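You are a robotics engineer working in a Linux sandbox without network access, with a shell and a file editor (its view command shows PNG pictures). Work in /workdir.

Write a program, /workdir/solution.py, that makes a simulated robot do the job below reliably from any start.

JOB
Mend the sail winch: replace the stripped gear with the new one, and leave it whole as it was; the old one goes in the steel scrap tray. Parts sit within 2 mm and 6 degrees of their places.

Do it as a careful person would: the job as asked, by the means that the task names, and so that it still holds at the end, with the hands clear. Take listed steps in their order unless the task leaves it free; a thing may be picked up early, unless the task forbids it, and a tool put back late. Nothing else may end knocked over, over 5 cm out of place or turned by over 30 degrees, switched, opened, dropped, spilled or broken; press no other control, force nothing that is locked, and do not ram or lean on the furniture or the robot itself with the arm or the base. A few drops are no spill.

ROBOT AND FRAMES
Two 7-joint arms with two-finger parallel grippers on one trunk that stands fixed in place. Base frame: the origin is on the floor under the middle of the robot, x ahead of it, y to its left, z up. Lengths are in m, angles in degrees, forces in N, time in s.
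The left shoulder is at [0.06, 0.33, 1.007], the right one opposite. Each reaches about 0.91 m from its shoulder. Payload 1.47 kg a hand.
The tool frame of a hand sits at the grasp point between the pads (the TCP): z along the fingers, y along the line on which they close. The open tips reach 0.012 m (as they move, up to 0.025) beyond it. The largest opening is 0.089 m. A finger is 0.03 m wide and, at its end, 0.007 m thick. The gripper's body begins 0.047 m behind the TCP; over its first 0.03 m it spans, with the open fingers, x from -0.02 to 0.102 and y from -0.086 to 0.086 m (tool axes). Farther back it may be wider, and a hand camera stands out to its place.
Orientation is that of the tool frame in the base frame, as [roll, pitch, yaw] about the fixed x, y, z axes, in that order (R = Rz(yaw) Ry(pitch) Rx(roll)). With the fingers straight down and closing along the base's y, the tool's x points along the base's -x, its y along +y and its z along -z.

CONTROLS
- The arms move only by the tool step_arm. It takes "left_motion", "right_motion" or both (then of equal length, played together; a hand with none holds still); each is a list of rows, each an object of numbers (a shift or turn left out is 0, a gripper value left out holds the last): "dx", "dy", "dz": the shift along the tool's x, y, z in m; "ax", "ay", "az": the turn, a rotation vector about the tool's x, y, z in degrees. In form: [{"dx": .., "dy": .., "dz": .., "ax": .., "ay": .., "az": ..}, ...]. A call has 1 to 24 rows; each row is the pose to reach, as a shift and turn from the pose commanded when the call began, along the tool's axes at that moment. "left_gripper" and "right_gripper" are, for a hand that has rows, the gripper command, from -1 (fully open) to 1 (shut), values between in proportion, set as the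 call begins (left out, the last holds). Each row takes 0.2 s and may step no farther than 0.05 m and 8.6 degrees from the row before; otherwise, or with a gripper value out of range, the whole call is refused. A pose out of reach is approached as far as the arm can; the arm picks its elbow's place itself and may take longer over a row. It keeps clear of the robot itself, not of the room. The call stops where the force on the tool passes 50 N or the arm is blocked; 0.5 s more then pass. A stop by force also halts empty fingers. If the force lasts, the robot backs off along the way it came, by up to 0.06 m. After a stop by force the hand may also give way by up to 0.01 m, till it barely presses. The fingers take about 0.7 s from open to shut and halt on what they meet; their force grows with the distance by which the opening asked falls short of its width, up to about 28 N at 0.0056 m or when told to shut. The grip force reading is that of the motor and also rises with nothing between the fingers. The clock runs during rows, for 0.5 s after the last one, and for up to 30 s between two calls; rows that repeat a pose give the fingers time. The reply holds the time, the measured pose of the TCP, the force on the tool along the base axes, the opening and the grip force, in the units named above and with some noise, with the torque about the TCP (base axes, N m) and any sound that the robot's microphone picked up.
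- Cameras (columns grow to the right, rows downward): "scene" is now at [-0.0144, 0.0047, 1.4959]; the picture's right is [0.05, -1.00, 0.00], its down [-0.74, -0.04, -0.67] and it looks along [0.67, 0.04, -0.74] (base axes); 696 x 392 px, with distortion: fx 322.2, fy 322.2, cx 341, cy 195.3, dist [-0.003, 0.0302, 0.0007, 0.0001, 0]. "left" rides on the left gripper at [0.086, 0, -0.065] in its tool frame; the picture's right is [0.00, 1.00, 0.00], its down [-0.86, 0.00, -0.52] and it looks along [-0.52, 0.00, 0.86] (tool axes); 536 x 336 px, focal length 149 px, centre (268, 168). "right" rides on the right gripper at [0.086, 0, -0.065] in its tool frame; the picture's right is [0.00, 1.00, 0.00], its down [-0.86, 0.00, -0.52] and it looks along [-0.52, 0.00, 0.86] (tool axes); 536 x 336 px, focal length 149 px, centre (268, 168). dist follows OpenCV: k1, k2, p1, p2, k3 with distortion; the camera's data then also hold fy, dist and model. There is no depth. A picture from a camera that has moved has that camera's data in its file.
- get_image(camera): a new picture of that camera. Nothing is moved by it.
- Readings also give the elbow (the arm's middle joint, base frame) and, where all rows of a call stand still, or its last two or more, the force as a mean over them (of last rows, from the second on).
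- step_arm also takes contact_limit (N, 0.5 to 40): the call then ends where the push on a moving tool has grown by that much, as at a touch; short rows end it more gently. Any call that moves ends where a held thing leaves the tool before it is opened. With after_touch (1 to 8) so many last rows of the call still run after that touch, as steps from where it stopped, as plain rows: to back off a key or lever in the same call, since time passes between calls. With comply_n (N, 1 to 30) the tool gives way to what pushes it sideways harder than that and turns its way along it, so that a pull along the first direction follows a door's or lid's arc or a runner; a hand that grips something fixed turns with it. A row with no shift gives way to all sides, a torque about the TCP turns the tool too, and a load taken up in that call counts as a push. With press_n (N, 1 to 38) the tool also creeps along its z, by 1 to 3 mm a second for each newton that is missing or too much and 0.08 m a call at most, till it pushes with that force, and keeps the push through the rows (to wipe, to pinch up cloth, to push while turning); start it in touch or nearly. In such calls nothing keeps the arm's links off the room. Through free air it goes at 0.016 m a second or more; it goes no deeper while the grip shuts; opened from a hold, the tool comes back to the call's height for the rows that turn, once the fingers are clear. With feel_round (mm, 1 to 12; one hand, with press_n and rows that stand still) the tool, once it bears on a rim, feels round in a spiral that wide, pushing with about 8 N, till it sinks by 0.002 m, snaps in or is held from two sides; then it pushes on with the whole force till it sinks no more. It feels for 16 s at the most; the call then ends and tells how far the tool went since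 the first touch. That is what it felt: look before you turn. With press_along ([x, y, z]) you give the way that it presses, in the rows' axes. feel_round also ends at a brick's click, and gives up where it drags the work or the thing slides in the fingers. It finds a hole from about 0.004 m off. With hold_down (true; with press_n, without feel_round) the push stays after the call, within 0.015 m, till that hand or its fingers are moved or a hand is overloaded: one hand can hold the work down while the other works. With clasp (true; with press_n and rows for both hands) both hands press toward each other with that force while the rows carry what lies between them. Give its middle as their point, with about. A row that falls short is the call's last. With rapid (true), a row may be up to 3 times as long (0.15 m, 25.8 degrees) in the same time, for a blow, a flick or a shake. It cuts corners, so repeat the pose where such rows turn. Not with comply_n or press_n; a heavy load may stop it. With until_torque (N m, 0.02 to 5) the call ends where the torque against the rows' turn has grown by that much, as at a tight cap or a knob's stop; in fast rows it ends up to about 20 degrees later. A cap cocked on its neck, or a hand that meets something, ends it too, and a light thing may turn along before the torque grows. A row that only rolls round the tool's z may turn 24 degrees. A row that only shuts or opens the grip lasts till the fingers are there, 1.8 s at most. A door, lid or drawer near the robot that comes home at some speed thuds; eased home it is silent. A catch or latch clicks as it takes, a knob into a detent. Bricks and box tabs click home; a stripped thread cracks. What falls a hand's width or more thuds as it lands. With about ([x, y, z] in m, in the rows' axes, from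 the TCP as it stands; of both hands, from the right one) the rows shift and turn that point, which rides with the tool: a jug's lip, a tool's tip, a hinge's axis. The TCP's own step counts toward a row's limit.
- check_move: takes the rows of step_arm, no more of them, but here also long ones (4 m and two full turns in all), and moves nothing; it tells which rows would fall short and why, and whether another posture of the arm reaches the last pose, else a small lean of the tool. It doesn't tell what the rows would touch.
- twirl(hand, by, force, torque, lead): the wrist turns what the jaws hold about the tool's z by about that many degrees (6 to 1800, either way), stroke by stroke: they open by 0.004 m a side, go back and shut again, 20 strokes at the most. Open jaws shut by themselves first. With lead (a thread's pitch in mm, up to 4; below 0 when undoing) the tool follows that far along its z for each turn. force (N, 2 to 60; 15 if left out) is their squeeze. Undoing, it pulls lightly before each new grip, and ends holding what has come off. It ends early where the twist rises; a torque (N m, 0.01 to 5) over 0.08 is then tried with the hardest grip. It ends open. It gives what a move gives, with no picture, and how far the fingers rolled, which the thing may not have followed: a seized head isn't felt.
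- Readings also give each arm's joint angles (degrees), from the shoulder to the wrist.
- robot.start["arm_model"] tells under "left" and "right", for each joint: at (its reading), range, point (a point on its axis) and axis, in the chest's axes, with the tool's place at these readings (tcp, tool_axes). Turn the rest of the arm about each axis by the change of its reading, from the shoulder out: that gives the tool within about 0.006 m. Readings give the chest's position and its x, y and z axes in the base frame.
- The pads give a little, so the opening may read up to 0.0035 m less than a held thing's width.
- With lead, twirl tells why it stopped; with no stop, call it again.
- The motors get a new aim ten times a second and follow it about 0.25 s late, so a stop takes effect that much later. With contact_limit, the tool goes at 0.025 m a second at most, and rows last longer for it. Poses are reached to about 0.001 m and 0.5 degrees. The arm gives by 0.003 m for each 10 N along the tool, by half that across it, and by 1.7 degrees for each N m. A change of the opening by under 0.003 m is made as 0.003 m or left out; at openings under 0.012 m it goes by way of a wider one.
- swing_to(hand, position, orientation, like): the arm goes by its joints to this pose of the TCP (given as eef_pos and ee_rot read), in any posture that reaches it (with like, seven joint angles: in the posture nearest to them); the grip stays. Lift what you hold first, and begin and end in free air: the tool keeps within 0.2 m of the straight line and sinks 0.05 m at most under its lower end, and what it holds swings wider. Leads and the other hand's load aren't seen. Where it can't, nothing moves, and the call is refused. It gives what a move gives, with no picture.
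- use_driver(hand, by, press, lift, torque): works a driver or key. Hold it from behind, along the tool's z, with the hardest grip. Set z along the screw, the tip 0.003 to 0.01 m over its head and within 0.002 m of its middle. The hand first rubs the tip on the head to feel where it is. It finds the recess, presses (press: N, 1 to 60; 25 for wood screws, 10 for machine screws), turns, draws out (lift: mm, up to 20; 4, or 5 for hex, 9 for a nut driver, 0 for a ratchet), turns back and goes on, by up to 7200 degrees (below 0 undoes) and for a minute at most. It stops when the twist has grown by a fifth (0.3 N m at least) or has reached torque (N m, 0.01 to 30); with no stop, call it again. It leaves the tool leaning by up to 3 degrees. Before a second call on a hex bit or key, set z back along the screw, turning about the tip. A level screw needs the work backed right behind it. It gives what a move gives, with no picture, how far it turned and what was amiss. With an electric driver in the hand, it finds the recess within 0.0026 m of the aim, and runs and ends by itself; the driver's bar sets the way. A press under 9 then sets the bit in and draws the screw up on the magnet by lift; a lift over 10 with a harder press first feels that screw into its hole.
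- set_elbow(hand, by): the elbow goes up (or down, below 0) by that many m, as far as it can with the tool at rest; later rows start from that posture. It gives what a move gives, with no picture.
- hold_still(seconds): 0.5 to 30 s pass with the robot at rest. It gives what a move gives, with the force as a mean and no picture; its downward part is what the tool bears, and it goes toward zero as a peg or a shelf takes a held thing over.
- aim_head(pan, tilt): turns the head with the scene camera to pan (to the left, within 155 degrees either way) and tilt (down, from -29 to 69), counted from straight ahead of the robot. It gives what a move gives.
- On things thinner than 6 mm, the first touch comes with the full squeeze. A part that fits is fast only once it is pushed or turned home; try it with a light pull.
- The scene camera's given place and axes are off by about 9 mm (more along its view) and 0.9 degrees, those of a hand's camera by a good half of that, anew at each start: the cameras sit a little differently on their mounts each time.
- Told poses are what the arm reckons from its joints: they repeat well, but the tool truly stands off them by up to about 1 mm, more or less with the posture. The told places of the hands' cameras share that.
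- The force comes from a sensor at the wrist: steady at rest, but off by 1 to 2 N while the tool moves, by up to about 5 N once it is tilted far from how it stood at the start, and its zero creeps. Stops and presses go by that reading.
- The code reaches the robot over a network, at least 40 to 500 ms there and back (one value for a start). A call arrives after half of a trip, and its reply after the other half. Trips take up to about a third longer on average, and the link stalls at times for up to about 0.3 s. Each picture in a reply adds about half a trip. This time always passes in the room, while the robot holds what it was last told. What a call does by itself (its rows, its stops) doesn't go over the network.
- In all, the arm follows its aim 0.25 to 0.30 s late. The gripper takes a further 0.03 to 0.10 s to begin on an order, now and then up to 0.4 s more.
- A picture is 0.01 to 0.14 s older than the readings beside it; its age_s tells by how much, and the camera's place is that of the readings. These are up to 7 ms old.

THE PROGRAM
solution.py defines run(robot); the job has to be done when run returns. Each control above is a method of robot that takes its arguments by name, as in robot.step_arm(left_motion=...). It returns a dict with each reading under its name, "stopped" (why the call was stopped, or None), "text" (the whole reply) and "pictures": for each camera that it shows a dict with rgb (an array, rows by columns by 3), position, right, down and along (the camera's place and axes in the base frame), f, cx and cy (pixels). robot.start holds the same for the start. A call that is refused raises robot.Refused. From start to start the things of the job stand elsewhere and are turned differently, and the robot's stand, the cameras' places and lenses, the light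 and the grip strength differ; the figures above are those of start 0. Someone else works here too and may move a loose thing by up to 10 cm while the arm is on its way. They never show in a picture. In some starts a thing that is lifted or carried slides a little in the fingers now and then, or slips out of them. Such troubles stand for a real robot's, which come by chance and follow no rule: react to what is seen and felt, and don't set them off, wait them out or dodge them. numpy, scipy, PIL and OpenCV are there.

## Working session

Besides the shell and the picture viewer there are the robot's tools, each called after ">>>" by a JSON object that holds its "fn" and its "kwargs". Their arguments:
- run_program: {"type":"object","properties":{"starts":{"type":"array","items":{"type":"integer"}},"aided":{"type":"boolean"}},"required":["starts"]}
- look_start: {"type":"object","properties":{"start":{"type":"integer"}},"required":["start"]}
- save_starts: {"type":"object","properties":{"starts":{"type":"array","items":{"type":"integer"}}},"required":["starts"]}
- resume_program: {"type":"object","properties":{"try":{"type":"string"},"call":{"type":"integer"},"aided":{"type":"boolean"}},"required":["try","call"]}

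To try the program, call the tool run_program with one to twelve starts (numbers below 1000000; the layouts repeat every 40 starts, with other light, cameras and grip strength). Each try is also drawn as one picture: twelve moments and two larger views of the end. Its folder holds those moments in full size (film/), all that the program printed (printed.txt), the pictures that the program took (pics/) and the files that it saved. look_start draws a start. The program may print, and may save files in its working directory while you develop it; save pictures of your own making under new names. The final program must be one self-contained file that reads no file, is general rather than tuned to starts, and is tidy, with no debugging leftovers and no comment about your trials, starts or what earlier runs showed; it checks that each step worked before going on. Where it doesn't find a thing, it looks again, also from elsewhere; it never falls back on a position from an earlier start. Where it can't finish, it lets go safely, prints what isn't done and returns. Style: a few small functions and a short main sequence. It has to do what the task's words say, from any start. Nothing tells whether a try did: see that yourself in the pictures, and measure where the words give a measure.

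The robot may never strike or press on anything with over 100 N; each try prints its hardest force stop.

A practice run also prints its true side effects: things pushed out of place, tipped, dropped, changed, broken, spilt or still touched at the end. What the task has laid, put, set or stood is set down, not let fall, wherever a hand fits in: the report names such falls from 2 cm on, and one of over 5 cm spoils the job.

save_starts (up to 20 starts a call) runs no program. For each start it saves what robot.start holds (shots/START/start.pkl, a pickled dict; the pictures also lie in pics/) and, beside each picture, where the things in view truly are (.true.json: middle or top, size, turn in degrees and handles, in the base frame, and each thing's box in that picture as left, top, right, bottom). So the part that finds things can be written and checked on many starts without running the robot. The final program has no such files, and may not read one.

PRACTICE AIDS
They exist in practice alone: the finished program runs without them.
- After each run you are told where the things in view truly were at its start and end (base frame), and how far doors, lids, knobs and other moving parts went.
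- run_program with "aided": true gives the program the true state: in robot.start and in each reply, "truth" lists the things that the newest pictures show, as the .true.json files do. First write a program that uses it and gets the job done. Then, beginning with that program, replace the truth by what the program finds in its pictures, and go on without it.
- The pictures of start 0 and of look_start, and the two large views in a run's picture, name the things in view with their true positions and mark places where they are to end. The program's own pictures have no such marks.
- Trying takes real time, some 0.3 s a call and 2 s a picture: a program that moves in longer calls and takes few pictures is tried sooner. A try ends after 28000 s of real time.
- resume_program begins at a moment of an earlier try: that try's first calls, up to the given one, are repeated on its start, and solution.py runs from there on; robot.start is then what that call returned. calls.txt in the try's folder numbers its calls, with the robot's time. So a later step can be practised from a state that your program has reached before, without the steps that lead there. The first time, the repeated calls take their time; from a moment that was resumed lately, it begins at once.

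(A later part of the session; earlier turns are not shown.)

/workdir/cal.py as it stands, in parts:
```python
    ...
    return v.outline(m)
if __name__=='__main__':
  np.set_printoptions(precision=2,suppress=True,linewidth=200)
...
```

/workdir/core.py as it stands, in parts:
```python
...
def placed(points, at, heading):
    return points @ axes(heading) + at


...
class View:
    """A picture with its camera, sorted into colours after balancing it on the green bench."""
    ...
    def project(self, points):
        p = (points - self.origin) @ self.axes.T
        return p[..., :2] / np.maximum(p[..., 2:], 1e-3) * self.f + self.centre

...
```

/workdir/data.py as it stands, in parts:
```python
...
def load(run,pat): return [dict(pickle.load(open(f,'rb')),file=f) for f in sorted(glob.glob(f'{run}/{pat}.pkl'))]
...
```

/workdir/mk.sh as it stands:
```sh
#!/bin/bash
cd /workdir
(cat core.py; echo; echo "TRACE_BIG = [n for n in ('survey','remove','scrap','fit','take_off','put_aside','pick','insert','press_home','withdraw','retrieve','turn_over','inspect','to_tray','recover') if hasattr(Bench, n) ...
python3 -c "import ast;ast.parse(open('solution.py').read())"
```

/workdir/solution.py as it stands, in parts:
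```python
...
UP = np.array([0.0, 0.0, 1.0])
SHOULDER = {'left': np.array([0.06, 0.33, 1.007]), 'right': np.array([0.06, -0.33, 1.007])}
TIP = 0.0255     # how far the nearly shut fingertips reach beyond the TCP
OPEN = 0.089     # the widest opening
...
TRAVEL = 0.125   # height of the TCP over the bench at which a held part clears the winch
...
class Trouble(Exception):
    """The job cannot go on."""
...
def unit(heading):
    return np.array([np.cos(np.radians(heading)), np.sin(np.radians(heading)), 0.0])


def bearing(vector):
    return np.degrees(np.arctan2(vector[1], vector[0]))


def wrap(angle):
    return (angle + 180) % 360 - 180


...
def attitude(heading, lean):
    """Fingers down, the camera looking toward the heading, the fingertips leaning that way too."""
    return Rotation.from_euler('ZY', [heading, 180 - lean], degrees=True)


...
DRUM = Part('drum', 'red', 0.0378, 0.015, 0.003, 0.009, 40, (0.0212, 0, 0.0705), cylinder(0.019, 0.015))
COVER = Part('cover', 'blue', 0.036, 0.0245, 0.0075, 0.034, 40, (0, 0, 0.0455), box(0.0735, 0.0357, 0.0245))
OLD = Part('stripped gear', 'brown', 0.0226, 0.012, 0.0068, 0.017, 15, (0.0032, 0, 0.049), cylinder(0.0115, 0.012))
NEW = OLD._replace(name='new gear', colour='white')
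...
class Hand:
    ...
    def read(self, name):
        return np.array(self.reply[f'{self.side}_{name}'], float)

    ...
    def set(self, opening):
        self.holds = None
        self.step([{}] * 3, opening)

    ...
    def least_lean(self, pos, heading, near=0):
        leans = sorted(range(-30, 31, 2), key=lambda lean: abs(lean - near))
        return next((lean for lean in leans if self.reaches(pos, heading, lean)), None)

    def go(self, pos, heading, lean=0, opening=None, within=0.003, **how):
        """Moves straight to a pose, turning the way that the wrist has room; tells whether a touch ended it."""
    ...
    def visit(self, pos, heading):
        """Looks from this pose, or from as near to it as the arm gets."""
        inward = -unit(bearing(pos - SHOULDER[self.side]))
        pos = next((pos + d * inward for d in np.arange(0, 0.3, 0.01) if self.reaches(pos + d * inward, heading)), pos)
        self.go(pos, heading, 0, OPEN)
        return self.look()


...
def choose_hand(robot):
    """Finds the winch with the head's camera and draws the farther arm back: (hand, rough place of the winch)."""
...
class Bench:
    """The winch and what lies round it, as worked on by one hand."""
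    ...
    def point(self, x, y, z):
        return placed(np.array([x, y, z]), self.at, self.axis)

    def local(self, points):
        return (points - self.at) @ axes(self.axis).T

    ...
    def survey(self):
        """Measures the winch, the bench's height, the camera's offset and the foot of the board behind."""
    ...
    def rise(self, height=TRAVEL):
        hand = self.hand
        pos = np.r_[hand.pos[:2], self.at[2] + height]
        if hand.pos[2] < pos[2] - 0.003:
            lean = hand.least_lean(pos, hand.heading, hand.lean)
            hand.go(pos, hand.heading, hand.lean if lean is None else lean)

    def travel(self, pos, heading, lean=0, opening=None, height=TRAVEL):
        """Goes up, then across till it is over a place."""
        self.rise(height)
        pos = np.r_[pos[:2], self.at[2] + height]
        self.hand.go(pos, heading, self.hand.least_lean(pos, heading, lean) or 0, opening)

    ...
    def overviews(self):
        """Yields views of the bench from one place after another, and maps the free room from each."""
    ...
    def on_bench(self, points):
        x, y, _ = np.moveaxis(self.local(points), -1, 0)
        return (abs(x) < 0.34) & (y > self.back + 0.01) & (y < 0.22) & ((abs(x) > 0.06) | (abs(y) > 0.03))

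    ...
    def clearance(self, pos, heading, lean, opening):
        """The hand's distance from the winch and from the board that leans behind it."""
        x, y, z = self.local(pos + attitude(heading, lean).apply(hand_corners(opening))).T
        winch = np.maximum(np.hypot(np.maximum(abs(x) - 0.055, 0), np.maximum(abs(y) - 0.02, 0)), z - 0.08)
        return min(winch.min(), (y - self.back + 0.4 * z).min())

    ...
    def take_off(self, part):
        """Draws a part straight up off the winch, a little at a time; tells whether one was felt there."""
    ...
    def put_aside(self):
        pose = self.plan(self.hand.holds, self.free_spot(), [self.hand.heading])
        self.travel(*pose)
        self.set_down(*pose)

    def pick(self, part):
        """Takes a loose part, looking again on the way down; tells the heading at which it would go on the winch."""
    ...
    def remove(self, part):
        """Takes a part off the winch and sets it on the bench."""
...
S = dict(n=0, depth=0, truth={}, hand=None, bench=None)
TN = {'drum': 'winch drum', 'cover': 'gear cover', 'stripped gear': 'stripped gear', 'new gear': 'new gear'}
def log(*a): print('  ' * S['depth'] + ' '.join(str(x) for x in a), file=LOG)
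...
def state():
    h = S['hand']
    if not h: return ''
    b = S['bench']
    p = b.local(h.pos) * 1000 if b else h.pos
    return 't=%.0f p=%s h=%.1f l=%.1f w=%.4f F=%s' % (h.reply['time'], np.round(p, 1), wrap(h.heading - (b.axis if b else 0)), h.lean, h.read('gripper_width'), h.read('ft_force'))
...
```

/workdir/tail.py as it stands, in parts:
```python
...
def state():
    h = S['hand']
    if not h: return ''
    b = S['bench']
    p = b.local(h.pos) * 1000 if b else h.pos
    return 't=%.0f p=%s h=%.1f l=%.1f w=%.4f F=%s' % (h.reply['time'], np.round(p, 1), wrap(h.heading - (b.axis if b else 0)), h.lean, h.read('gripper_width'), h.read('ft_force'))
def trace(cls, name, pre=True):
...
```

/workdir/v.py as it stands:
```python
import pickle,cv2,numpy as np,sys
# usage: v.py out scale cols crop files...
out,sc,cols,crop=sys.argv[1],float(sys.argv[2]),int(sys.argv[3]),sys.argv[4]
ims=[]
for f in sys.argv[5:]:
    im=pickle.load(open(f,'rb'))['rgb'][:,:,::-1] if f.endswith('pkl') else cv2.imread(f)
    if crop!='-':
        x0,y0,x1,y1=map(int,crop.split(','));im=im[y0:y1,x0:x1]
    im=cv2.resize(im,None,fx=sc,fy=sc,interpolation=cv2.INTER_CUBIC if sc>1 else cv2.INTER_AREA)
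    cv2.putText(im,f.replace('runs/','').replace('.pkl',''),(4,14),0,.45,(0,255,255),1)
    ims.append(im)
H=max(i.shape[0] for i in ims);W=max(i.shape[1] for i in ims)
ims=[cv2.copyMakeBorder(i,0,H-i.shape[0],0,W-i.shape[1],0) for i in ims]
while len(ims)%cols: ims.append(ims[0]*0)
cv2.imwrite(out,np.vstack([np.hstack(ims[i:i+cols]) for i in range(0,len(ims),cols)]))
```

View /workdir/m.png

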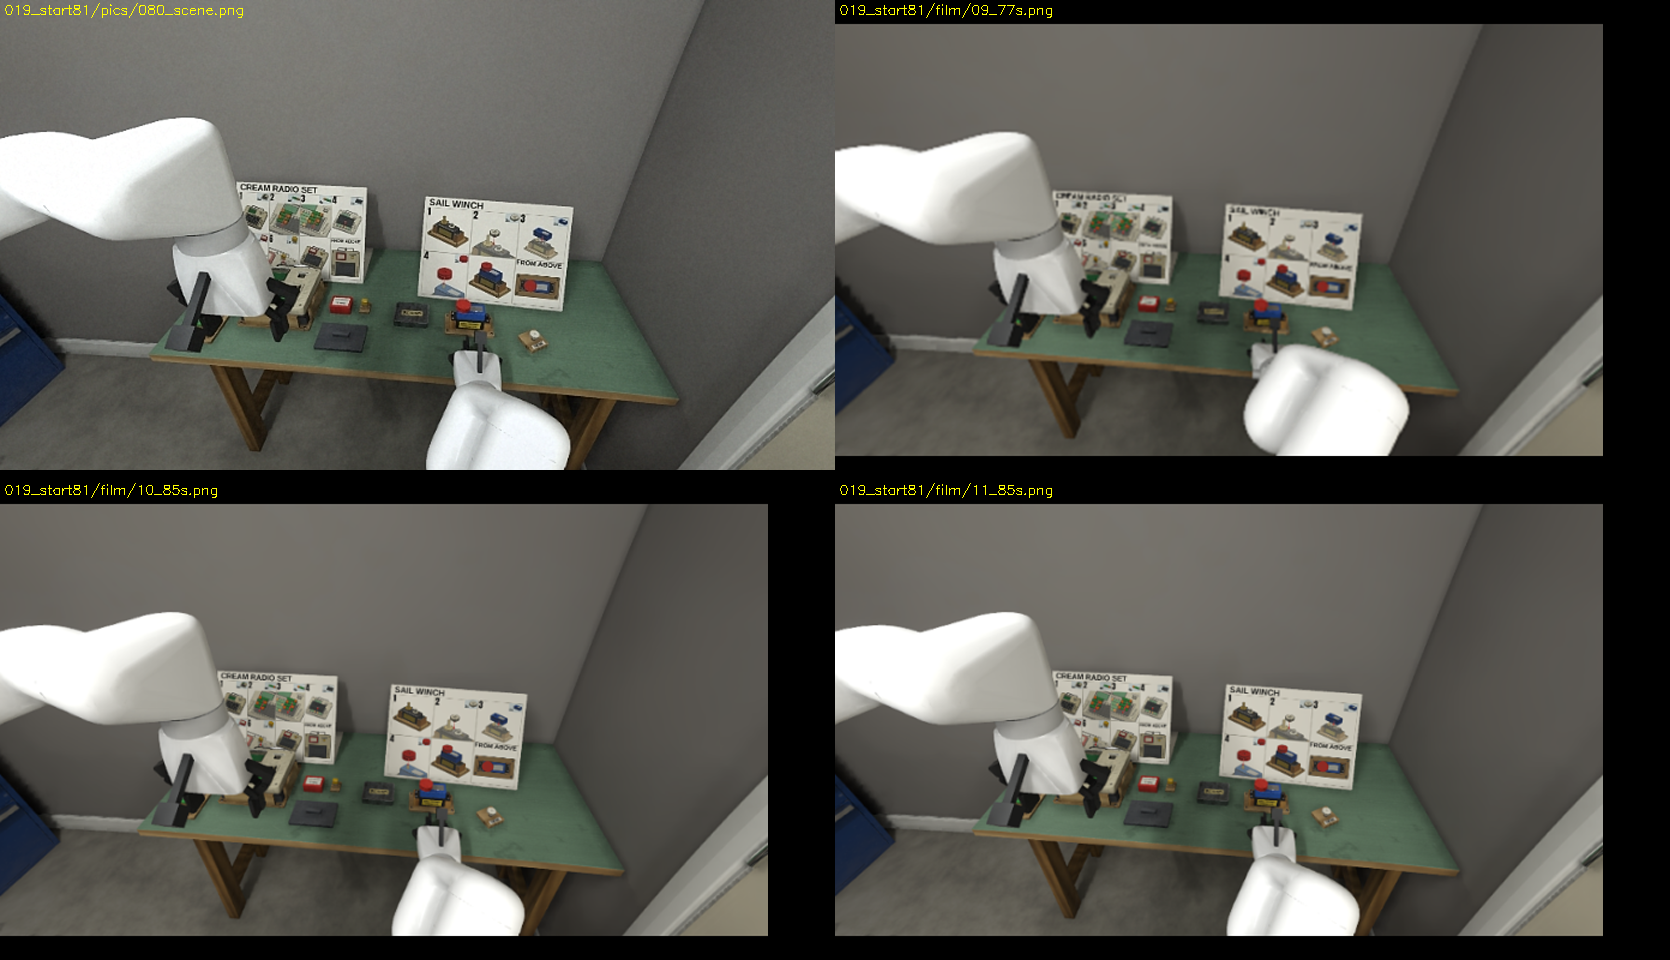

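```bash
cd /workdir && cat > x3.py <<'E'


def reach(w): return TIP - 2.6 * (w - 0.018) ** 2
def circle(b, middle):
    hand = b.hand; out = []
    for heading in bearing(SHOULDER[hand.side] - middle) + np.array([-135, -45, 45, 135]):
        pos = next(p for h in np.arange(0.055, 0.3, 0.01) for p in [middle + h * UP - 0.02 * unit(heading)] if b.clearance(p, heading, 0, OPEN) > 0.01 or h > 0.2)
        b.rise()
        hand.visit(np.r_[pos[:2], max(pos[2], b.at[2] + TRAVEL)], heading) if False else None
        try:
            b.travel(pos, heading, 0, OPEN)
            hand.visit(pos, heading); out.append(S['n'] - 1)
        except Trouble as e: log('T', e)
    return out
def roll(b, part, middle, heading, angle, width, spot, out):
    hand = b.hand
    def pose(point, heading, lean): return point - attitude(heading, lean).apply([-0.009, 0, reach(width) - 0.005]), heading, lean
    lean = hand.least_lean(middle + 0.05 * UP, heading) or 0
    b.travel(*pose(middle, heading, lean), min(width + 0.014, OPEN))
    hand.go(*pose(middle + 0.03 * UP, heading, lean))
    hand.go(*pose(middle, heading, lean), contact_limit=4)
    hand.set(0); log('GRIP', part.name, state())
    w = hand.read('gripper_width')
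    b.travel(spot, out)
    hand.go(*pose(spot + 0.06 * UP, out, lean - angle))
    hand.go(*pose(spot, out, lean - angle), contact_limit=2)
    hand.set(min(w + 0.01, OPEN))
    hand.go(hand.pos + 0.05 * UP, out, lean - angle)
    hand.go(np.r_[hand.pos[:2], b.at[2] + TRAVEL], out)
def truth(b, part):
    next(b.overviews())
    t = S['truth'][TN[part.name]]
    return np.array(t['centre']), t
def run(robot):
    b = Bench(*choose_hand(robot)); b.survey(); hand = b.hand
    rng = np.random.default_rng(int(abs(robot.start['pictures']['scene']['position']).sum() * 1e4))
    def cycle(part, seq):
        c, t = truth(b, part)
        spot = np.r_[c[:2], b.at[2]]
        heading = b.axis + 90 if part is COVER else b.axis + 90 + rng.uniform(-60, 60)
        for angle in seq:
            out = b.axis + 90 + rng.choice([-1, 1]) * rng.uniform(5, 30)
            if angle < 0: heading += 180
            try: roll(b, part, c + 0.001 * UP, heading, abs(angle), 0.0735 if part is COVER else part.width, spot, out)
            except Trouble as e: log('T', e)
            heading = out
            c, t = truth(b, part)
            log('STATE', part.name, angle, 'tilt', t['tilt'], 'out %.0f' % wrap(out), np.round(b.local(c) * 1000), circle(b, c))
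    b.remove(DRUM); cycle(DRUM, (78, 78, 78, 78))
    b.remove(COVER); cycle(COVER, (78, 78, 78, 78))
    next(b.overviews()); b.take_off(OLD); b.put_aside(); cycle(OLD, (45, -40, 78, 78))
    b.pick(NEW); b.put_aside(); cycle(NEW, (45, -40, 78, 78, 78, 78))
    log('END')
E
./mk.sh && cat x3.py >> solution.py
```

```text
(no output)
```

>>> {"fn": "run_program", "kwargs": {"starts": [81,84,62], "aided": true}}

```text
start 81: the program crashed; ended at 692 s after 432 calls; force stops 0; side effects: none; picture: runs/020_start81/film.png
truly, at the start (base frame, m): new gear middle [0.667, -0.246, 0.767], turned -59.0 degrees; gear cover middle [0.705, -0.08, 0.798], turned -90.0 degrees; winch drum middle [0.705, -0.059, 0.818], turned -90.0 degrees; steel scrap tray top [0.725, 0.08, 0.744], turned -90.0 degrees; battery hatch middle [0.632, 0.259, 0.751], turned -90.0 degrees; peg block middle [0.667, -0.246, 0.755], turned -59.0 degrees; crystal holder middle [0.745, 0.217, 0.761], turned -90.0 degrees; steel scrap tray middle [0.725, 0.08, 0.75], turned -90.0 degrees; crystal block middle [0.745, 0.217, 0.748], turned -90.0 degrees
truly, at the end (base frame, m): 
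Traceback (most recent call last):
  File "solution.py", line 795, in run
    next(b.overviews()); b.take_off(OLD); b.put_aside(); cycle(OLD, (45, -40, 78, 78))
                                                         ~~~~~^^^^^^^^^^^^^^^^^^^^^^^^
  File "solution.py", line 791, in cycle
    c, t = truth(b, part)
           ~~~~~^^^^^^^^^
  File "solution.py", line 776, in truth
    t = S['truth'][TN[part.name]]
        ~~~~~~~~~~^^^^^^^^^^^^^^^
KeyError: 'stripped gear'

start 84: the program crashed; ended at 420 s after 252 calls; force stops 0; side effects: panel door leaf is still touched; picture: runs/020_start84/film.png
truly, at the start (base frame, m): new gear middle [0.621, -0.248, 0.767], turned -64.0 degrees; gear cover middle [0.705, -0.13, 0.798], turned -90.0 degrees; winch drum middle [0.705, -0.109, 0.818], turned -90.0 degrees; steel scrap tray top [0.617, -0.077, 0.744], turned 4.0 degrees; steel scrap tray middle [0.617, -0.077, 0.75], turned 4.0 degrees; battery hatch middle [0.632, 0.209, 0.751], turned -90.0 degrees; crystal holder middle [0.745, 0.167, 0.761], turned -90.0 degrees; crystal block middle [0.745, 0.167, 0.748], turned -90.0 degrees; radio module middle [0.74, 0.235, 0.754], turned -90.0 degrees; peg block middle [0.621, -0.248, 0.755], turned -64.0 degrees
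truly, at the end (base frame, m): new gear middle [0.621, -0.248, 0.767], turned -64.0 degrees; gear cover middle [0.754, -0.235, 0.758], turned -107.0 degrees; winch drum middle [0.589, -0.169, 0.759], turned -104.0 degrees; stripped gear middle [0.705, -0.127, 0.796], turned -90.0 degrees; steel scrap tray top [0.617, -0.077, 0.744], turned 4.0 degrees; peg block middle [0.621, -0.248, 0.755], turned -64.0 degrees; steel scrap tray middle [0.617, -0.077, 0.75], turned 4.0 degrees; leaflet middle [0.923, -0.091, 0.873], turned -88.0 degrees; crystal holder middle [0.745, 0.167, 0.761], turned -90.0 degrees; crystal block middle [0.745, 0.167, 0.748], turned -90.0 degrees
Traceback (most recent call last):
  File "solution.py", line 794, in run
    b.remove(COVER); cycle(COVER, (78, 78, 78, 78))
                     ~~~~~^^^^^^^^^^^^^^^^^^^^^^^^^
  File "solution.py", line 791, in cycle
    c, t = truth(b, part)
           ~~~~~^^^^^^^^^
  File "solution.py", line 775, in truth
    next(b.overviews())
    ~~~~^^^^^^^^^^^^^^^
  File "solution.py", line 446, in overviews
    self.rise()
    ~~~~~~~~~^^
  File "solution.py", line 428, in rise
    hand.go(pos, hand.heading, hand.lean if lean is None else lean)
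    ~~~~~~~^^^^^^^^^^^^^^^^^^^^^^^^^^^^^^^^^^^^^^^^^^^^^^^^^^^^^^^^
  File "solution.py", line 336, in go
    if self.step(rows, opening, **how):
       ~~~~~~~~~^^^^^^^^^^^^^^^^^^^^^^
  File "solution.py", line 731, in step
    try: return _step(self, rows, opening, **how)
                ~~~~~^^^^^^^^^^^^^^^^^^^^^^^^^^^^
  File "solution.py", line 298, in step
    raise Trouble(f'the arm was stopped: {stop}')
<run_path>.Trouble: the arm was stopped: stopped in row 2 (right hand): the arm was blocked; the commanded pose is now the measured one

start 62: the program crashed; ended at 453 s after 226 calls; force stops 0; side effects: none; picture: runs/020_start62/film.png
truly, at the start (base frame, m): new gear middle [0.627, -0.278, 0.767], turned -83.0 degrees; gear cover middle [0.655, -0.08, 0.798], turned -90.0 degrees; winch drum middle [0.655, -0.059, 0.818], turned -90.0 degrees; steel scrap tray top [0.675, 0.08, 0.744], turned -90.0 degrees; battery hatch middle [0.582, 0.259, 0.751], turned -90.0 degrees; crystal holder middle [0.695, 0.217, 0.761], turned -90.0 degrees; steel scrap tray middle [0.675, 0.08, 0.75], turned -90.0 degrees; crystal block middle [0.695, 0.217, 0.748], turned -90.0 degrees; radio module middle [0.69, 0.285, 0.754], turned -90.0 degrees
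truly, at the end (base frame, m): 
Traceback (most recent call last):
  File "solution.py", line 794, in run
    b.remove(COVER); cycle(COVER, (78, 78, 78, 78))
                     ~~~~~^^^^^^^^^^^^^^^^^^^^^^^^^
  File "solution.py", line 791, in cycle
    c, t = truth(b, part)
           ~~~~~^^^^^^^^^
  File "solution.py", line 776, in truth
    t = S['truth'][TN[part.name]]
        ~~~~~~~~~~^^^^^^^^^^^^^^^
KeyError: 'gear cover'
```

```bash
cd /workdir && for s in 81 84 62; do echo == $s; grep -E 'GRIP|STATE|^T |heard: [tc]|blocked' runs/020_start$s/log.txt | cut -c1-140; done; python3 v.py m.png 1 3 - runs/020_start84/film/{08,09,10,11}*.png $(ls runs/020_start62/*.pkl | tail -2)
```

```text
== 81
GRIP drum t=73 p=[-19.9  97.7  27.7] h=65.0 l=-0.1 w=0.0376 F=[0.1 0.2 0. ]
STATE drum 78 tilt 90 out 165 [-20. 111.  19.] [10, 11, 12, 13]
GRIP drum t=122 p=[-22.5 103.3  39.7] h=74.7 l=0.0 w=0.0376 F=[0.1 0.2 0.3]
STATE drum 78 tilt 180 out -162 [-16. 103.   7.] [15, 16, 17, 18]
GRIP drum t=170 p=[-12.8  94.1  28. ] h=107.2 l=-0.2 w=0.0376 F=[0.1 0.  0.2]
STATE drum 78 tilt 90 out 153 [-19. 111.  19.] [20, 21, 22, 23]
GRIP drum t=218 p=[-23.3 102.   39.9] h=62.6 l=-0.2 w=0.0376 F=[0.1 0.1 0.1]
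STATE drum 78 tilt 0 out -157 [-15. 104.   7.] [25, 26, 27, 28]
GRIP cover t=298 p=[92.7 87.7 25.4] h=89.9 l=-0.0 w=0.0739 F=[0.  0.1 0.1]
STATE cover 78 tilt 90 out 158 [93. 98. 18.] [32, 33, 34, 35]
GRIP cover t=348 p=[89.1 89.8 32. ] h=67.7 l=-0.1 w=0.0739 F=[0.  0.3 0.2]
STATE cover 78 tilt 180 out 165 [92. 95. 12.] [37, 38, 39, 40]
GRIP cover t=396 p=[90.5 86.7 26.4] h=74.5 l=-0.1 w=0.0739 F=[ 0.2 -0.1 -0.1]
STATE cover 78 tilt 90 out -172 [ 92. 100.  18.] [42, 43, 44, 45]
GRIP cover t=443 p=[93.3 92.  30.9] h=98.0 l=0.1 w=0.0739 F=[-0.1 -0.2  0.3]
STATE cover 78 tilt 0 out 162 [92. 94. 12.] [47, 48, 49, 50]
GRIP stripped gear t=524 p=[-90.1  93.3  28.7] h=147.5 l=-0.1 w=0.0229 F=[ 0.  -0.1  0.2]
STATE stripped gear 45 tilt 39 out -154 [-99.  98.   8.] [54, 55, 56, 57]
GRIP stripped gear t=576 p=[-103.4  106.3   29.6] h=-63.8 l=0.4 w=0.0231 F=[-0.1  0.2  0.4]
STATE stripped gear -40 tilt 0 out 161 [-99.  98.   7.] [59, 60, 61, 62]
GRIP stripped gear t=626 p=[-102.2   89.6   28.5] h=70.9 l=0.3 w=0.0229 F=[-0.2  0.   0.4]
STATE stripped gear 78 tilt 90 out 168 [-101.  101.   11.] [64, 65, 66, 67]
GRIP stripped gear t=673 p=[-102.5   92.3   32.1] h=77.9 l=0.1 w=0.0220 F=[ 0.2 -0.1  0. ]
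== 84
GRIP drum t=72 p=[-32.4 103.9  28.1] h=118.1 l=0.2 w=0.0000 F=[ 0.  -0.8  0.4]
STATE drum 78 tilt 0 out 162 [-64. 134.   7.] [10, 11, 12, 13]
GRIP drum t=125 p=[-65.8 125.4  27.1] h=71.6 l=0.1 w=0.0376 F=[ 0.  -0.3  0.6]
STATE drum 78 tilt 90 out -156 [-44. 120.  19.] [15, 16, 17, 18]
GRIP drum t=174 p=[-40.2 112.2  39.8] h=114.6 l=-0.0 w=0.0376 F=[-0.1 -1.  -0.1]
STATE drum 78 tilt 180 out 171 [-38. 110.   7.] [20, 21, 22, 23]
GRIP drum t=225 p=[-39.5 101.   27.1] h=81.1 l=-0.0 w=0.0376 F=[ 0.1 -1.2  0.2]
STATE drum 78 tilt 90 out 166 [-38. 116.  19.] [25, 26, 27, 28]
GRIP cover t=314 p=[-128.8  -20.9   25.5] h=90.0 l=-0.1 w=0.0740 F=[-0.1 -0.7  0.1]
STATE cover 78 tilt 180 out -166 [-134.   11.   12.] [32, 33, 34, 35]
GRIP cover t=365 p=[-132.5    2.7   25.8] h=104.4 l=0.2 w=0.0813 F=[ 0.2 -0.5 -0.4]
. {} the right forearm leant on something, up to 49 N stops so far: 1 stopped in row 10 (right hand): the arm was blocked; the commanded pos
T the arm was stopped: stopped in row 10 (right hand): the arm was blocked; the commanded pose is now the measured one
. {} heard: thud stops so far: 1  t=375 p=[ -0.1  39.7 219.5] h=90.1 l=-0.1 w=0.0887 F=[ 0.2 -1.4  0. ]
STATE cover 78 tilt 90 out -156 [-90. -43.  18.] [37, 38, 39, 40]
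GRIP cover t=406 p=[-82.9 -53.9  60.3] h=114.3 l=-0.6 w=0.0000 F=[ 0.1  2.6 13.5]
. {} the right forearm leant on something, up to 19 N stops so far: 2 stopped in row 2 (right hand): the arm was blocked; the commanded pose
T the arm was stopped: stopped in row 2 (right hand): the arm was blocked; the commanded pose is now the measured one
. {} the right forearm leant on something, up to 29 N stops so far: 3 stopped in row 2 (right hand): the arm was blocked; the commanded pose
== 62
GRIP drum t=88 p=[ -2.2 101.4  28.2] h=33.3 l=-0.0 w=0.0381 F=[ 0.3 -0.1  0.3]
STATE drum 78 tilt 90 out -154 [  5. 108.  20.] [10, 11, 12, 13]
GRIP drum t=148 p=[  8.6 100.3  40.5] h=115.7 l=-0.1 w=0.0381 F=[ 0.5 -0.2  0.1]
STATE drum 78 tilt 180 out -157 [  5. 105.   8.] [15, 16, 17, 18]
GRIP drum t=209 p=[ 8.8 97.8 29.3] h=113.2 l=0.2 w=0.0381 F=[ 0.2 -0.4  0.1]
STATE drum 78 tilt 86 out -170 [ -0. 107.  20.] [20, 21, 22, 23]
GRIP drum t=268 p=[ 2.1 98.3 40. ] h=99.7 l=-0.0 w=0.0381 F=[ 0.5 -0.2  0.5]
STATE drum 78 tilt 0 out 164 [  6. 105.   8.] [25, 26, 27, 28]
GRIP cover t=373 p=[-92.9  86.   26.2] h=90.0 l=-0.1 w=0.0740 F=[ 0.3 -0.4  0.5]
STATE cover 78 tilt 90 out 156 [-92.  97.  19.] [32, 33, 34, 35]
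GRIP cover t=434 p=[-95.7  87.8  32.1] h=65.8 l=-0.1 w=0.0740 F=[ 0.4 -0.4  0.5]
```

View /workdir/m.png

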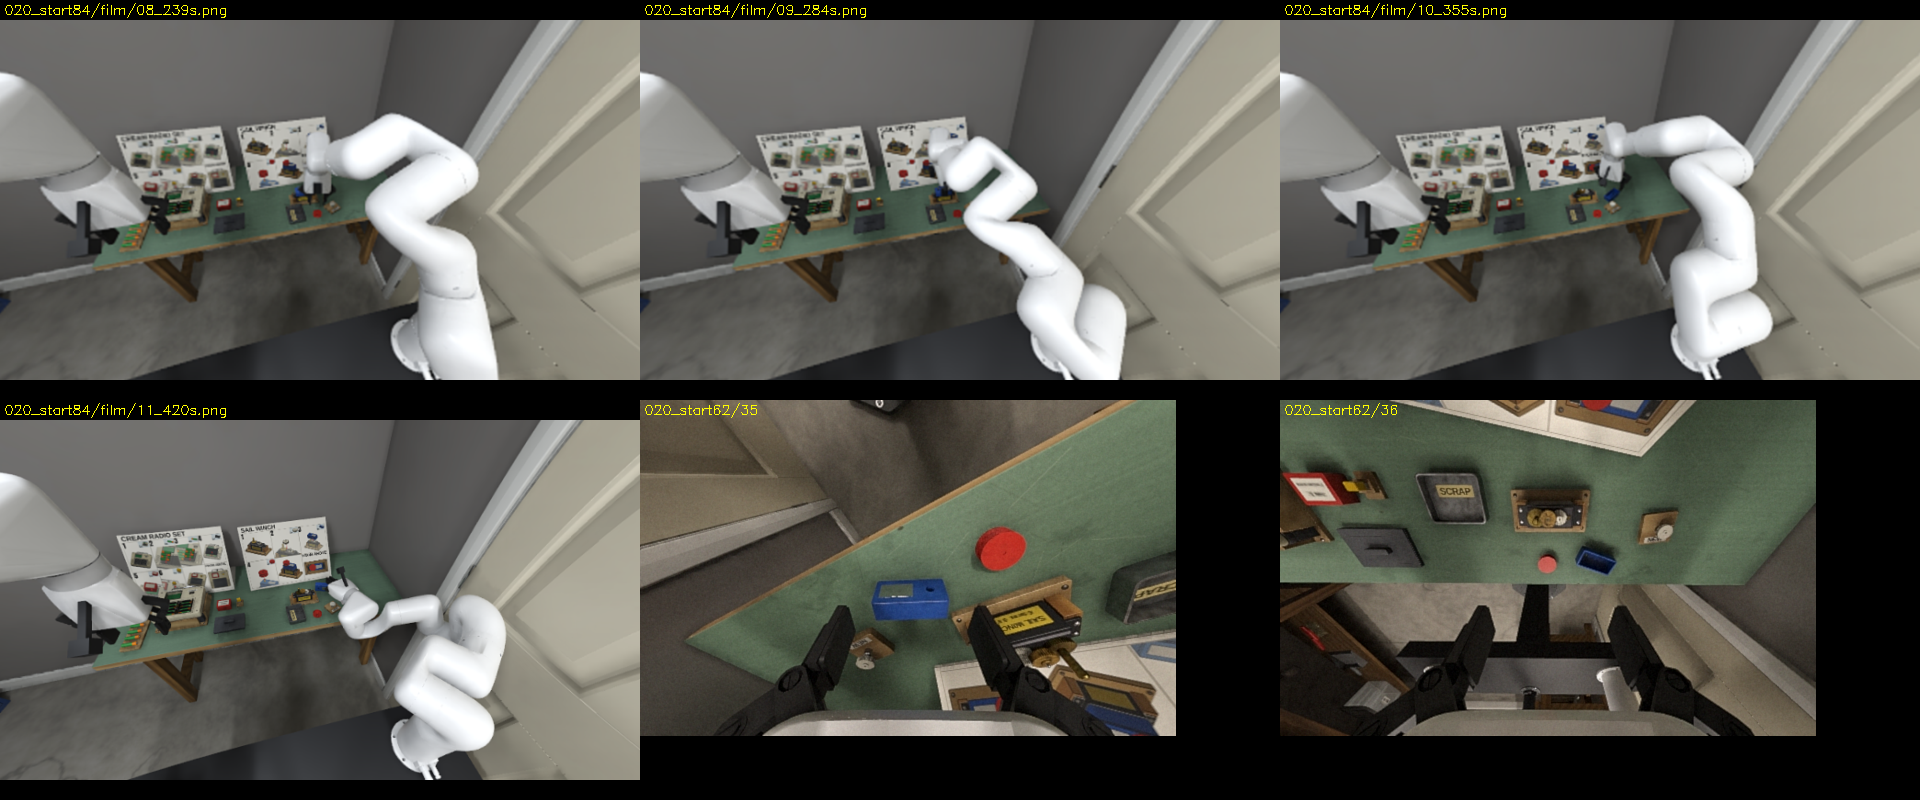

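```bash
cd /workdir && cat > crop.py <<'E'
import pickle,cv2,numpy as np,sys
from core import *
def crop(f,centre,half=30,sc=4):
    p=pickle.load(open(f,'rb')); v=View(p,p['mount'])
    px=v.project(centre)
    im=cv2.getRectSubPix(np.ascontiguousarray(p['rgb'][:,:,::-1]),(2*half,2*half),tuple(map(float,px)))
    return cv2.resize(im,None,fx=sc,fy=sc,interpolation=cv2.INTER_CUBIC)
def states(run):
    import re
    for l in open(run+'/log.txt'):
        m=re.match(r'STATE (.*) (-?\d+) tilt (\d+) out (-?\d+) \[(.*?)\] \[(.*)\]',l)
        if m:
            fs=[run+'/%02d.pkl'%int(i) for i in m[6].split(',')]
            p=pickle.load(open(fs[0],'rb'))
            yield m[1],int(m[3]),int(m[4]),placed(np.array(m[5].split(),float)/1000,p['at'],p['axis']),fs
if __name__=='__main__':
    rows=[]
    for name,tilt,out,c,fs in states(sys.argv[1]):
        h=48 if name=='cover' else 32 if name=='drum' else 24
        ims=[crop(f,c,h,96/h) for f in fs]
        cv2.putText(ims[0],f'{name} {tilt}',(4,14),0,.45,(0,255,255),1)
        rows.append(np.hstack(ims))
    if len(rows)%2: rows.append(rows[0]*0)
    cv2.imwrite('m.png',np.vstack([np.hstack(rows[i:i+2]) for i in range(0,len(rows),2)]))
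E
python3 crop.py runs/020_start81
```

```text
(no output)
```

View /workdir/m.png

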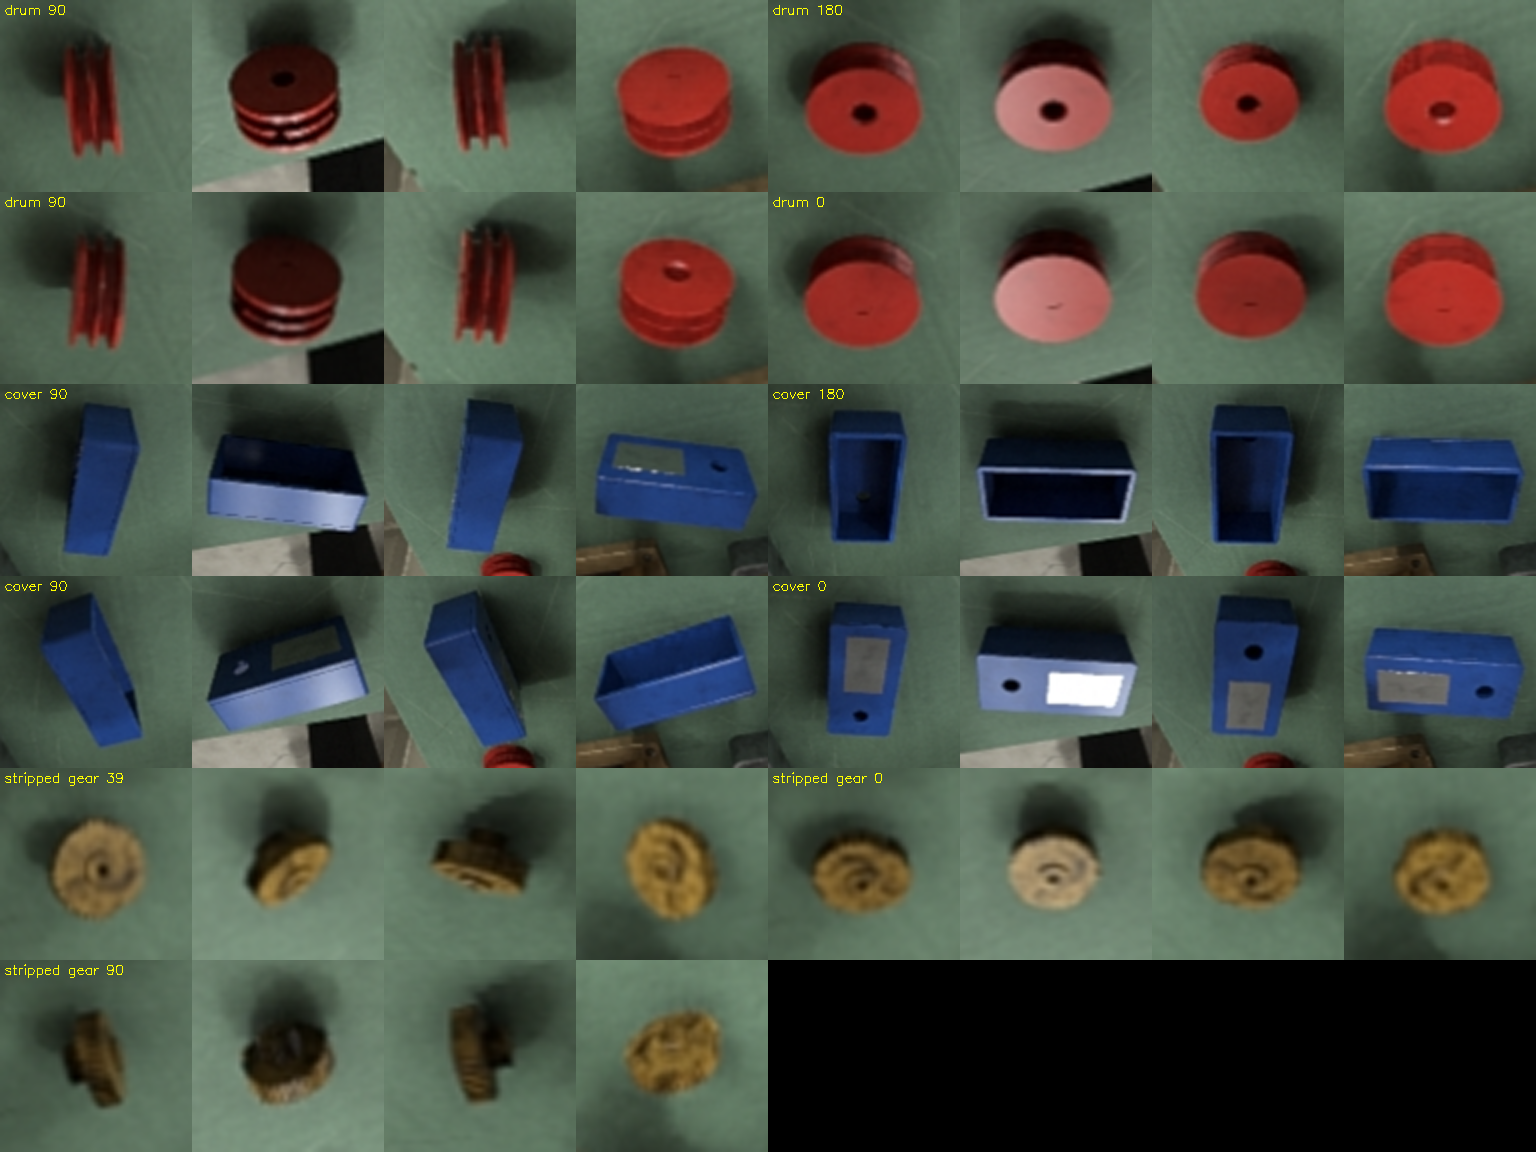

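```bash
cd /workdir && sed -i "s/F=%s' % (h.reply\['time'\]/F=%s e=%s' % (h.reply['time']/; s/h.read('gripper_width'), h.read('ft_force'))$/h.read('gripper_width'), h.read('ft_force'), np.round(h.read('elbow')[1:], 2))/" tail.py && grep -n "e=%s" tail.py | cut -c1-80 && python3 - <<'E'
s=open('/workdir/x3.py').read()
s=s[:s.index('def truth')]
s=s.replace("    b.travel(spot, out)\n","    b.travel(spot, out); elbow(hand)\n").replace("    hand.set(min(w + 0.01, OPEN))\n","    log('DOWN', state()); hand.set(min(w + 0.01, OPEN))\n")
s+='''    elbow(hand)
def elbow(hand):
    a = hand.read('elbow')
    try: hand.reply = hand.robot.set_elbow(hand=hand.side, by=0.2); log('ELBOW', a, hand.read('elbow'), hand.reply['stopped'], hand.reply['time'])
    except hand.robot.Refused as e: log('ELBOW refused', a, e)
def truth(b, part):
    for _ in b.overviews():
        t = S['truth'].get(TN[part.name])
        if t: return np.array(t['centre']), t
    raise Trouble('lost')
def run(robot):
    b = Bench(*choose_hand(robot)); b.survey(); hand = b.hand
    rng = np.random.default_rng(int(abs(robot.start['pictures']['scene']['position']).sum() * 1e4))
    def note(part, angle, out):
        c, t = truth(b, part)
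        if c[2] < b.at[2] or not b.on_bench(c): raise Trouble('gone %s' % b.local(c))
        log('STATE', part.name, angle, 'tilt', t['tilt'], 'out %.0f' % wrap(out), np.round(b.local(c) * 1000), circle(b, c))
        return c
    b.remove(DRUM); b.remove(COVER); elbow(hand)
    for part in (OLD, NEW):
        try:
            next(b.overviews())
            b.take_off(OLD) if part is OLD else b.pick(NEW)
            b.put_aside()
            c, t = truth(b, part); spot = np.r_[c[:2], b.at[2]]
            heading = b.axis + 90
            for angle in ((45,), (78, 78), (45, 50, 78))[rng.integers(3)] if part is NEW else ():
                out = bearing(SHOULDER[hand.side] - spot)
                roll(b, part, c + 0.001 * UP, heading, angle, part.width, spot, out)
                heading = out
                c = note(part, angle, out)
            for k in range(2 if part is OLD else 4):
                for h in (0, 90, 45, 135):
                    h += b.axis
                    lean = hand.least_lean(c + 0.04 * UP, h) or 0
                    p = c - 0.005 * UP - TIP * attitude(h, lean).apply(UP)
                    if b.clearance(p, h, lean, 0.04) < 0: continue
                    b.travel(p, h, lean, 0.04); hand.go(p + 0.03 * UP, h, lean); hand.go(p, h, lean, contact_limit=3); hand.go(hand.pos + 0.001 * UP, h, lean); hand.set(0)
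                    if hand.read('gripper_width') > 0.008: break
                    hand.set(0.04)
                else: raise Trouble('no grip')
                a = rng.uniform(0, 180)
                b.travel(b.point(0.085 * np.cos(np.radians(a)), 0.055 * np.sin(np.radians(a)), 0), b.axis)
                hand.set(0.035)
                c = note(part, 0, 0)
        except Trouble as e: log('T', e)
    log('END')
'''
open('/workdir/x4.py','w').write(s)
E
./mk.sh && cat x4.py >> solution.py
```

```text
21:    return 't=%.0f p=%s h=%.1f l=%.1f w=%.4f F=%s e=%s' % (h.reply['time'], n
```

>>> {"fn": "run_program", "kwargs": {"starts": [84,70,85,86,87,88], "aided": true}}

```text
start 84: the program ran to its end; ended at 491 s after 307 calls; force stops 0; side effects: sw gear old was dropped, not set down; picture: runs/021_start84/film.png
truly, at the start (base frame, m): new gear middle [0.621, -0.248, 0.767], turned -64.0 degrees; gear cover middle [0.705, -0.13, 0.798], turned -90.0 degrees; winch drum middle [0.705, -0.109, 0.818], turned -90.0 degrees; steel scrap tray top [0.617, -0.077, 0.744], turned 4.0 degrees; steel scrap tray middle [0.617, -0.077, 0.75], turned 4.0 degrees; battery hatch middle [0.632, 0.209, 0.751], turned -90.0 degrees; crystal holder middle [0.745, 0.167, 0.761], turned -90.0 degrees; crystal block middle [0.745, 0.167, 0.748], turned -90.0 degrees; radio module middle [0.74, 0.235, 0.754], turned -90.0 degrees; peg block middle [0.621, -0.248, 0.755], turned -64.0 degrees
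truly, at the end (base frame, m): new gear middle [0.791, 0.169, 0.748], turned 131.0 degrees; gear cover middle [0.719, -0.262, 0.752], turned -90.0 degrees; winch drum middle [0.635, -0.175, 0.747], turned -91.0 degrees; stripped gear middle [0.654, -0.124, 0.748], turned -16.0 degrees; steel scrap tray top [0.617, -0.077, 0.744], turned 4.0 degrees; steel scrap tray middle [0.617, -0.077, 0.75], turned 4.0 degrees; crystal holder middle [0.745, 0.167, 0.761], turned -90.0 degrees; leaflet middle [0.923, -0.091, 0.873], turned -88.0 degrees; crystal block middle [0.745, 0.167, 0.748], turned -90.0 degrees; battery hatch middle [0.632, 0.209, 0.751], turned -90.0 degrees; peg block middle [0.62, -0.248, 0.755], turned -64.0 degrees; radio module middle [0.74, 0.235, 0.754], turned -90.0 degrees; cream radio set middle [0.751, 0.405, 0.787], turned -90.0 degrees

start 70: the program ran to its end; ended at 380 s after 246 calls; force stops 1, the hardest at 206 N; side effects: none; picture: runs/021_start70/film.png
truly, at the start (base frame, m): new gear middle [0.571, -0.102, 0.767], turned -92.0 degrees; gear cover middle [0.655, -0.08, 0.798], turned -90.0 degrees; winch drum middle [0.655, -0.059, 0.818], turned -90.0 degrees; steel scrap tray top [0.675, 0.08, 0.744], turned -90.0 degrees; peg block middle [0.571, -0.102, 0.755], turned -92.0 degrees; battery hatch middle [0.582, 0.259, 0.751], turned -90.0 degrees
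truly, at the end (base frame, m):

start 85: the program ran to its end; ended at 457 s after 250 calls; force stops 0; side effects: none; picture: runs/021_start85/film.png
truly, at the start (base frame, m): new gear middle [0.636, -0.343, 0.767], turned -102.0 degrees; gear cover middle [0.655, -0.18, 0.798], turned -90.0 degrees; winch drum middle [0.655, -0.159, 0.818], turned -90.0 degrees; steel scrap tray top [0.557, -0.183, 0.744], turned 112.0 degrees; battery hatch middle [0.582, 0.159, 0.751], turned -90.0 degrees; crystal holder middle [0.695, 0.117, 0.761], turned -90.0 degrees; crystal block middle [0.695, 0.117, 0.748], turned -90.0 degrees; radio module middle [0.69, 0.185, 0.754], turned -90.0 degrees; steel scrap tray middle [0.557, -0.183, 0.75], turned 112.0 degrees; cream radio set middle [0.701, 0.355, 0.787], turned -90.0 degrees
truly, at the end (base frame, m):

start 86: the program ran to its end; ended at 390 s after 251 calls; force stops 0; side effects: none; picture: runs/021_start86/film.png
truly, at the start (base frame, m): new gear middle [0.653, -0.311, 0.767], turned -123.0 degrees; gear cover middle [0.705, -0.13, 0.798], turned -90.0 degrees; winch drum middle [0.705, -0.109, 0.818], turned -90.0 degrees; steel scrap tray top [0.725, 0.03, 0.744], turned -90.0 degrees; battery hatch middle [0.632, 0.209, 0.751], turned -90.0 degrees; crystal holder middle [0.745, 0.167, 0.761], turned -90.0 degrees; steel scrap tray middle [0.725, 0.03, 0.75], turned -90.0 degrees; peg block middle [0.653, -0.311, 0.755], turned -123.0 degrees; crystal block middle [0.745, 0.167, 0.748], turned -90.0 degrees; radio module middle [0.74, 0.235, 0.754], turned -90.0 degrees
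truly, at the end (base frame, m):

start 87: the program ran to its end; ended at 429 s after 256 calls; force stops 0; side effects: sw gear old was dropped, not set down; picture: runs/021_start87/film.png
truly, at the start (base frame, m): new gear middle [0.757, -0.251, 0.767], turned -129.0 degrees; gear cover middle [0.705, -0.13, 0.798], turned -90.0 degrees; winch drum middle [0.705, -0.109, 0.818], turned -90.0 degrees; steel scrap tray top [0.725, 0.03, 0.744], turned -90.0 degrees; battery hatch middle [0.632, 0.209, 0.751], turned -90.0 degrees
truly, at the end (base frame, m): new gear middle [0.949, -0.542, 0.748], turned 139.0 degrees; gear cover middle [0.601, -0.046, 0.752], turned -90.0 degrees; winch drum middle [0.599, -0.136, 0.747], turned -90.0 degrees; stripped gear middle [0.7, -0.557, 0.748], turned 128.0 degrees; steel scrap tray top [0.725, 0.03, 0.744], turned -90.0 degrees; peg block middle [0.758, -0.251, 0.755], turned -129.0 degrees; steel scrap tray middle [0.725, 0.03, 0.75], turned -90.0 degrees; leaflet middle [0.938, -0.192, 0.873], turned -93.0 degrees; crystal holder middle [0.745, 0.167, 0.761], turned -90.0 degrees; crystal block middle [0.745, 0.167, 0.748], turned -90.0 degrees; battery hatch middle [0.632, 0.209, 0.751], turned -90.0 degrees; radio module middle [0.74, 0.235, 0.754], turned -90.0 degrees

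start 88: the program ran to its end; ended at 502 s after 285 calls; force stops 1, the hardest at 50 N; side effects: none; picture: runs/021_start88/film.png
truly, at the start (base frame, m): new gear middle [0.648, 0.279, 0.767], turned -17.0 degrees; gear cover middle [0.52, 0.406, 0.798], turned -45.0 degrees; winch drum middle [0.505, 0.421, 0.818], turned -45.0 degrees; steel scrap tray top [0.439, 0.489, 0.744], turned -121.0 degrees; steel scrap tray middle [0.439, 0.489, 0.75], turned -121.0 degrees; crystal holder middle [0.338, 0.645, 0.761], turned -45.0 degrees; crystal block middle [0.338, 0.645, 0.748], turned -45.0 degrees; battery hatch middle [0.229, 0.595, 0.751], turned -45.0 degrees; radio module middle [0.287, 0.689, 0.754], turned -45.0 degrees; leaflet middle [0.722, 0.496, 0.873], turned -47.0 degrees; peg block middle [0.648, 0.279, 0.755], turned -17.0 degrees
truly, at the end (base frame, m): new gear middle [0.584, 0.268, 0.748], turned 126.0 degrees; gear cover middle [0.395, 0.374, 0.752], turned -45.0 degrees; winch drum middle [0.456, 0.32, 0.747], turned -46.0 degrees; stripped gear middle [0.462, 0.354, 0.748], turned -18.0 degrees; steel scrap tray top [0.439, 0.489, 0.744], turned -121.0 degrees; peg block middle [0.647, 0.279, 0.755], turned -17.0 degrees; door middle [0.369, -0.44, 0.999], turned to 0.0 degrees (shut 0.0, open 100.0); steel scrap tray middle [0.439, 0.489, 0.75], turned -121.0 degrees; leaflet middle [0.722, 0.496, 0.873], turned -47.0 degrees; crystal holder middle [0.338, 0.645, 0.761], turned -45.0 degrees; crystal block middle [0.338, 0.645, 0.748], turned -45.0 degrees; battery hatch middle [0.229, 0.595, 0.751], turned -45.0 degrees
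truly, parts that move: door turns from 0 (shut) to 100 (open) degrees: 0 at the start, 0 to 0 on the way, 0 at the end
```

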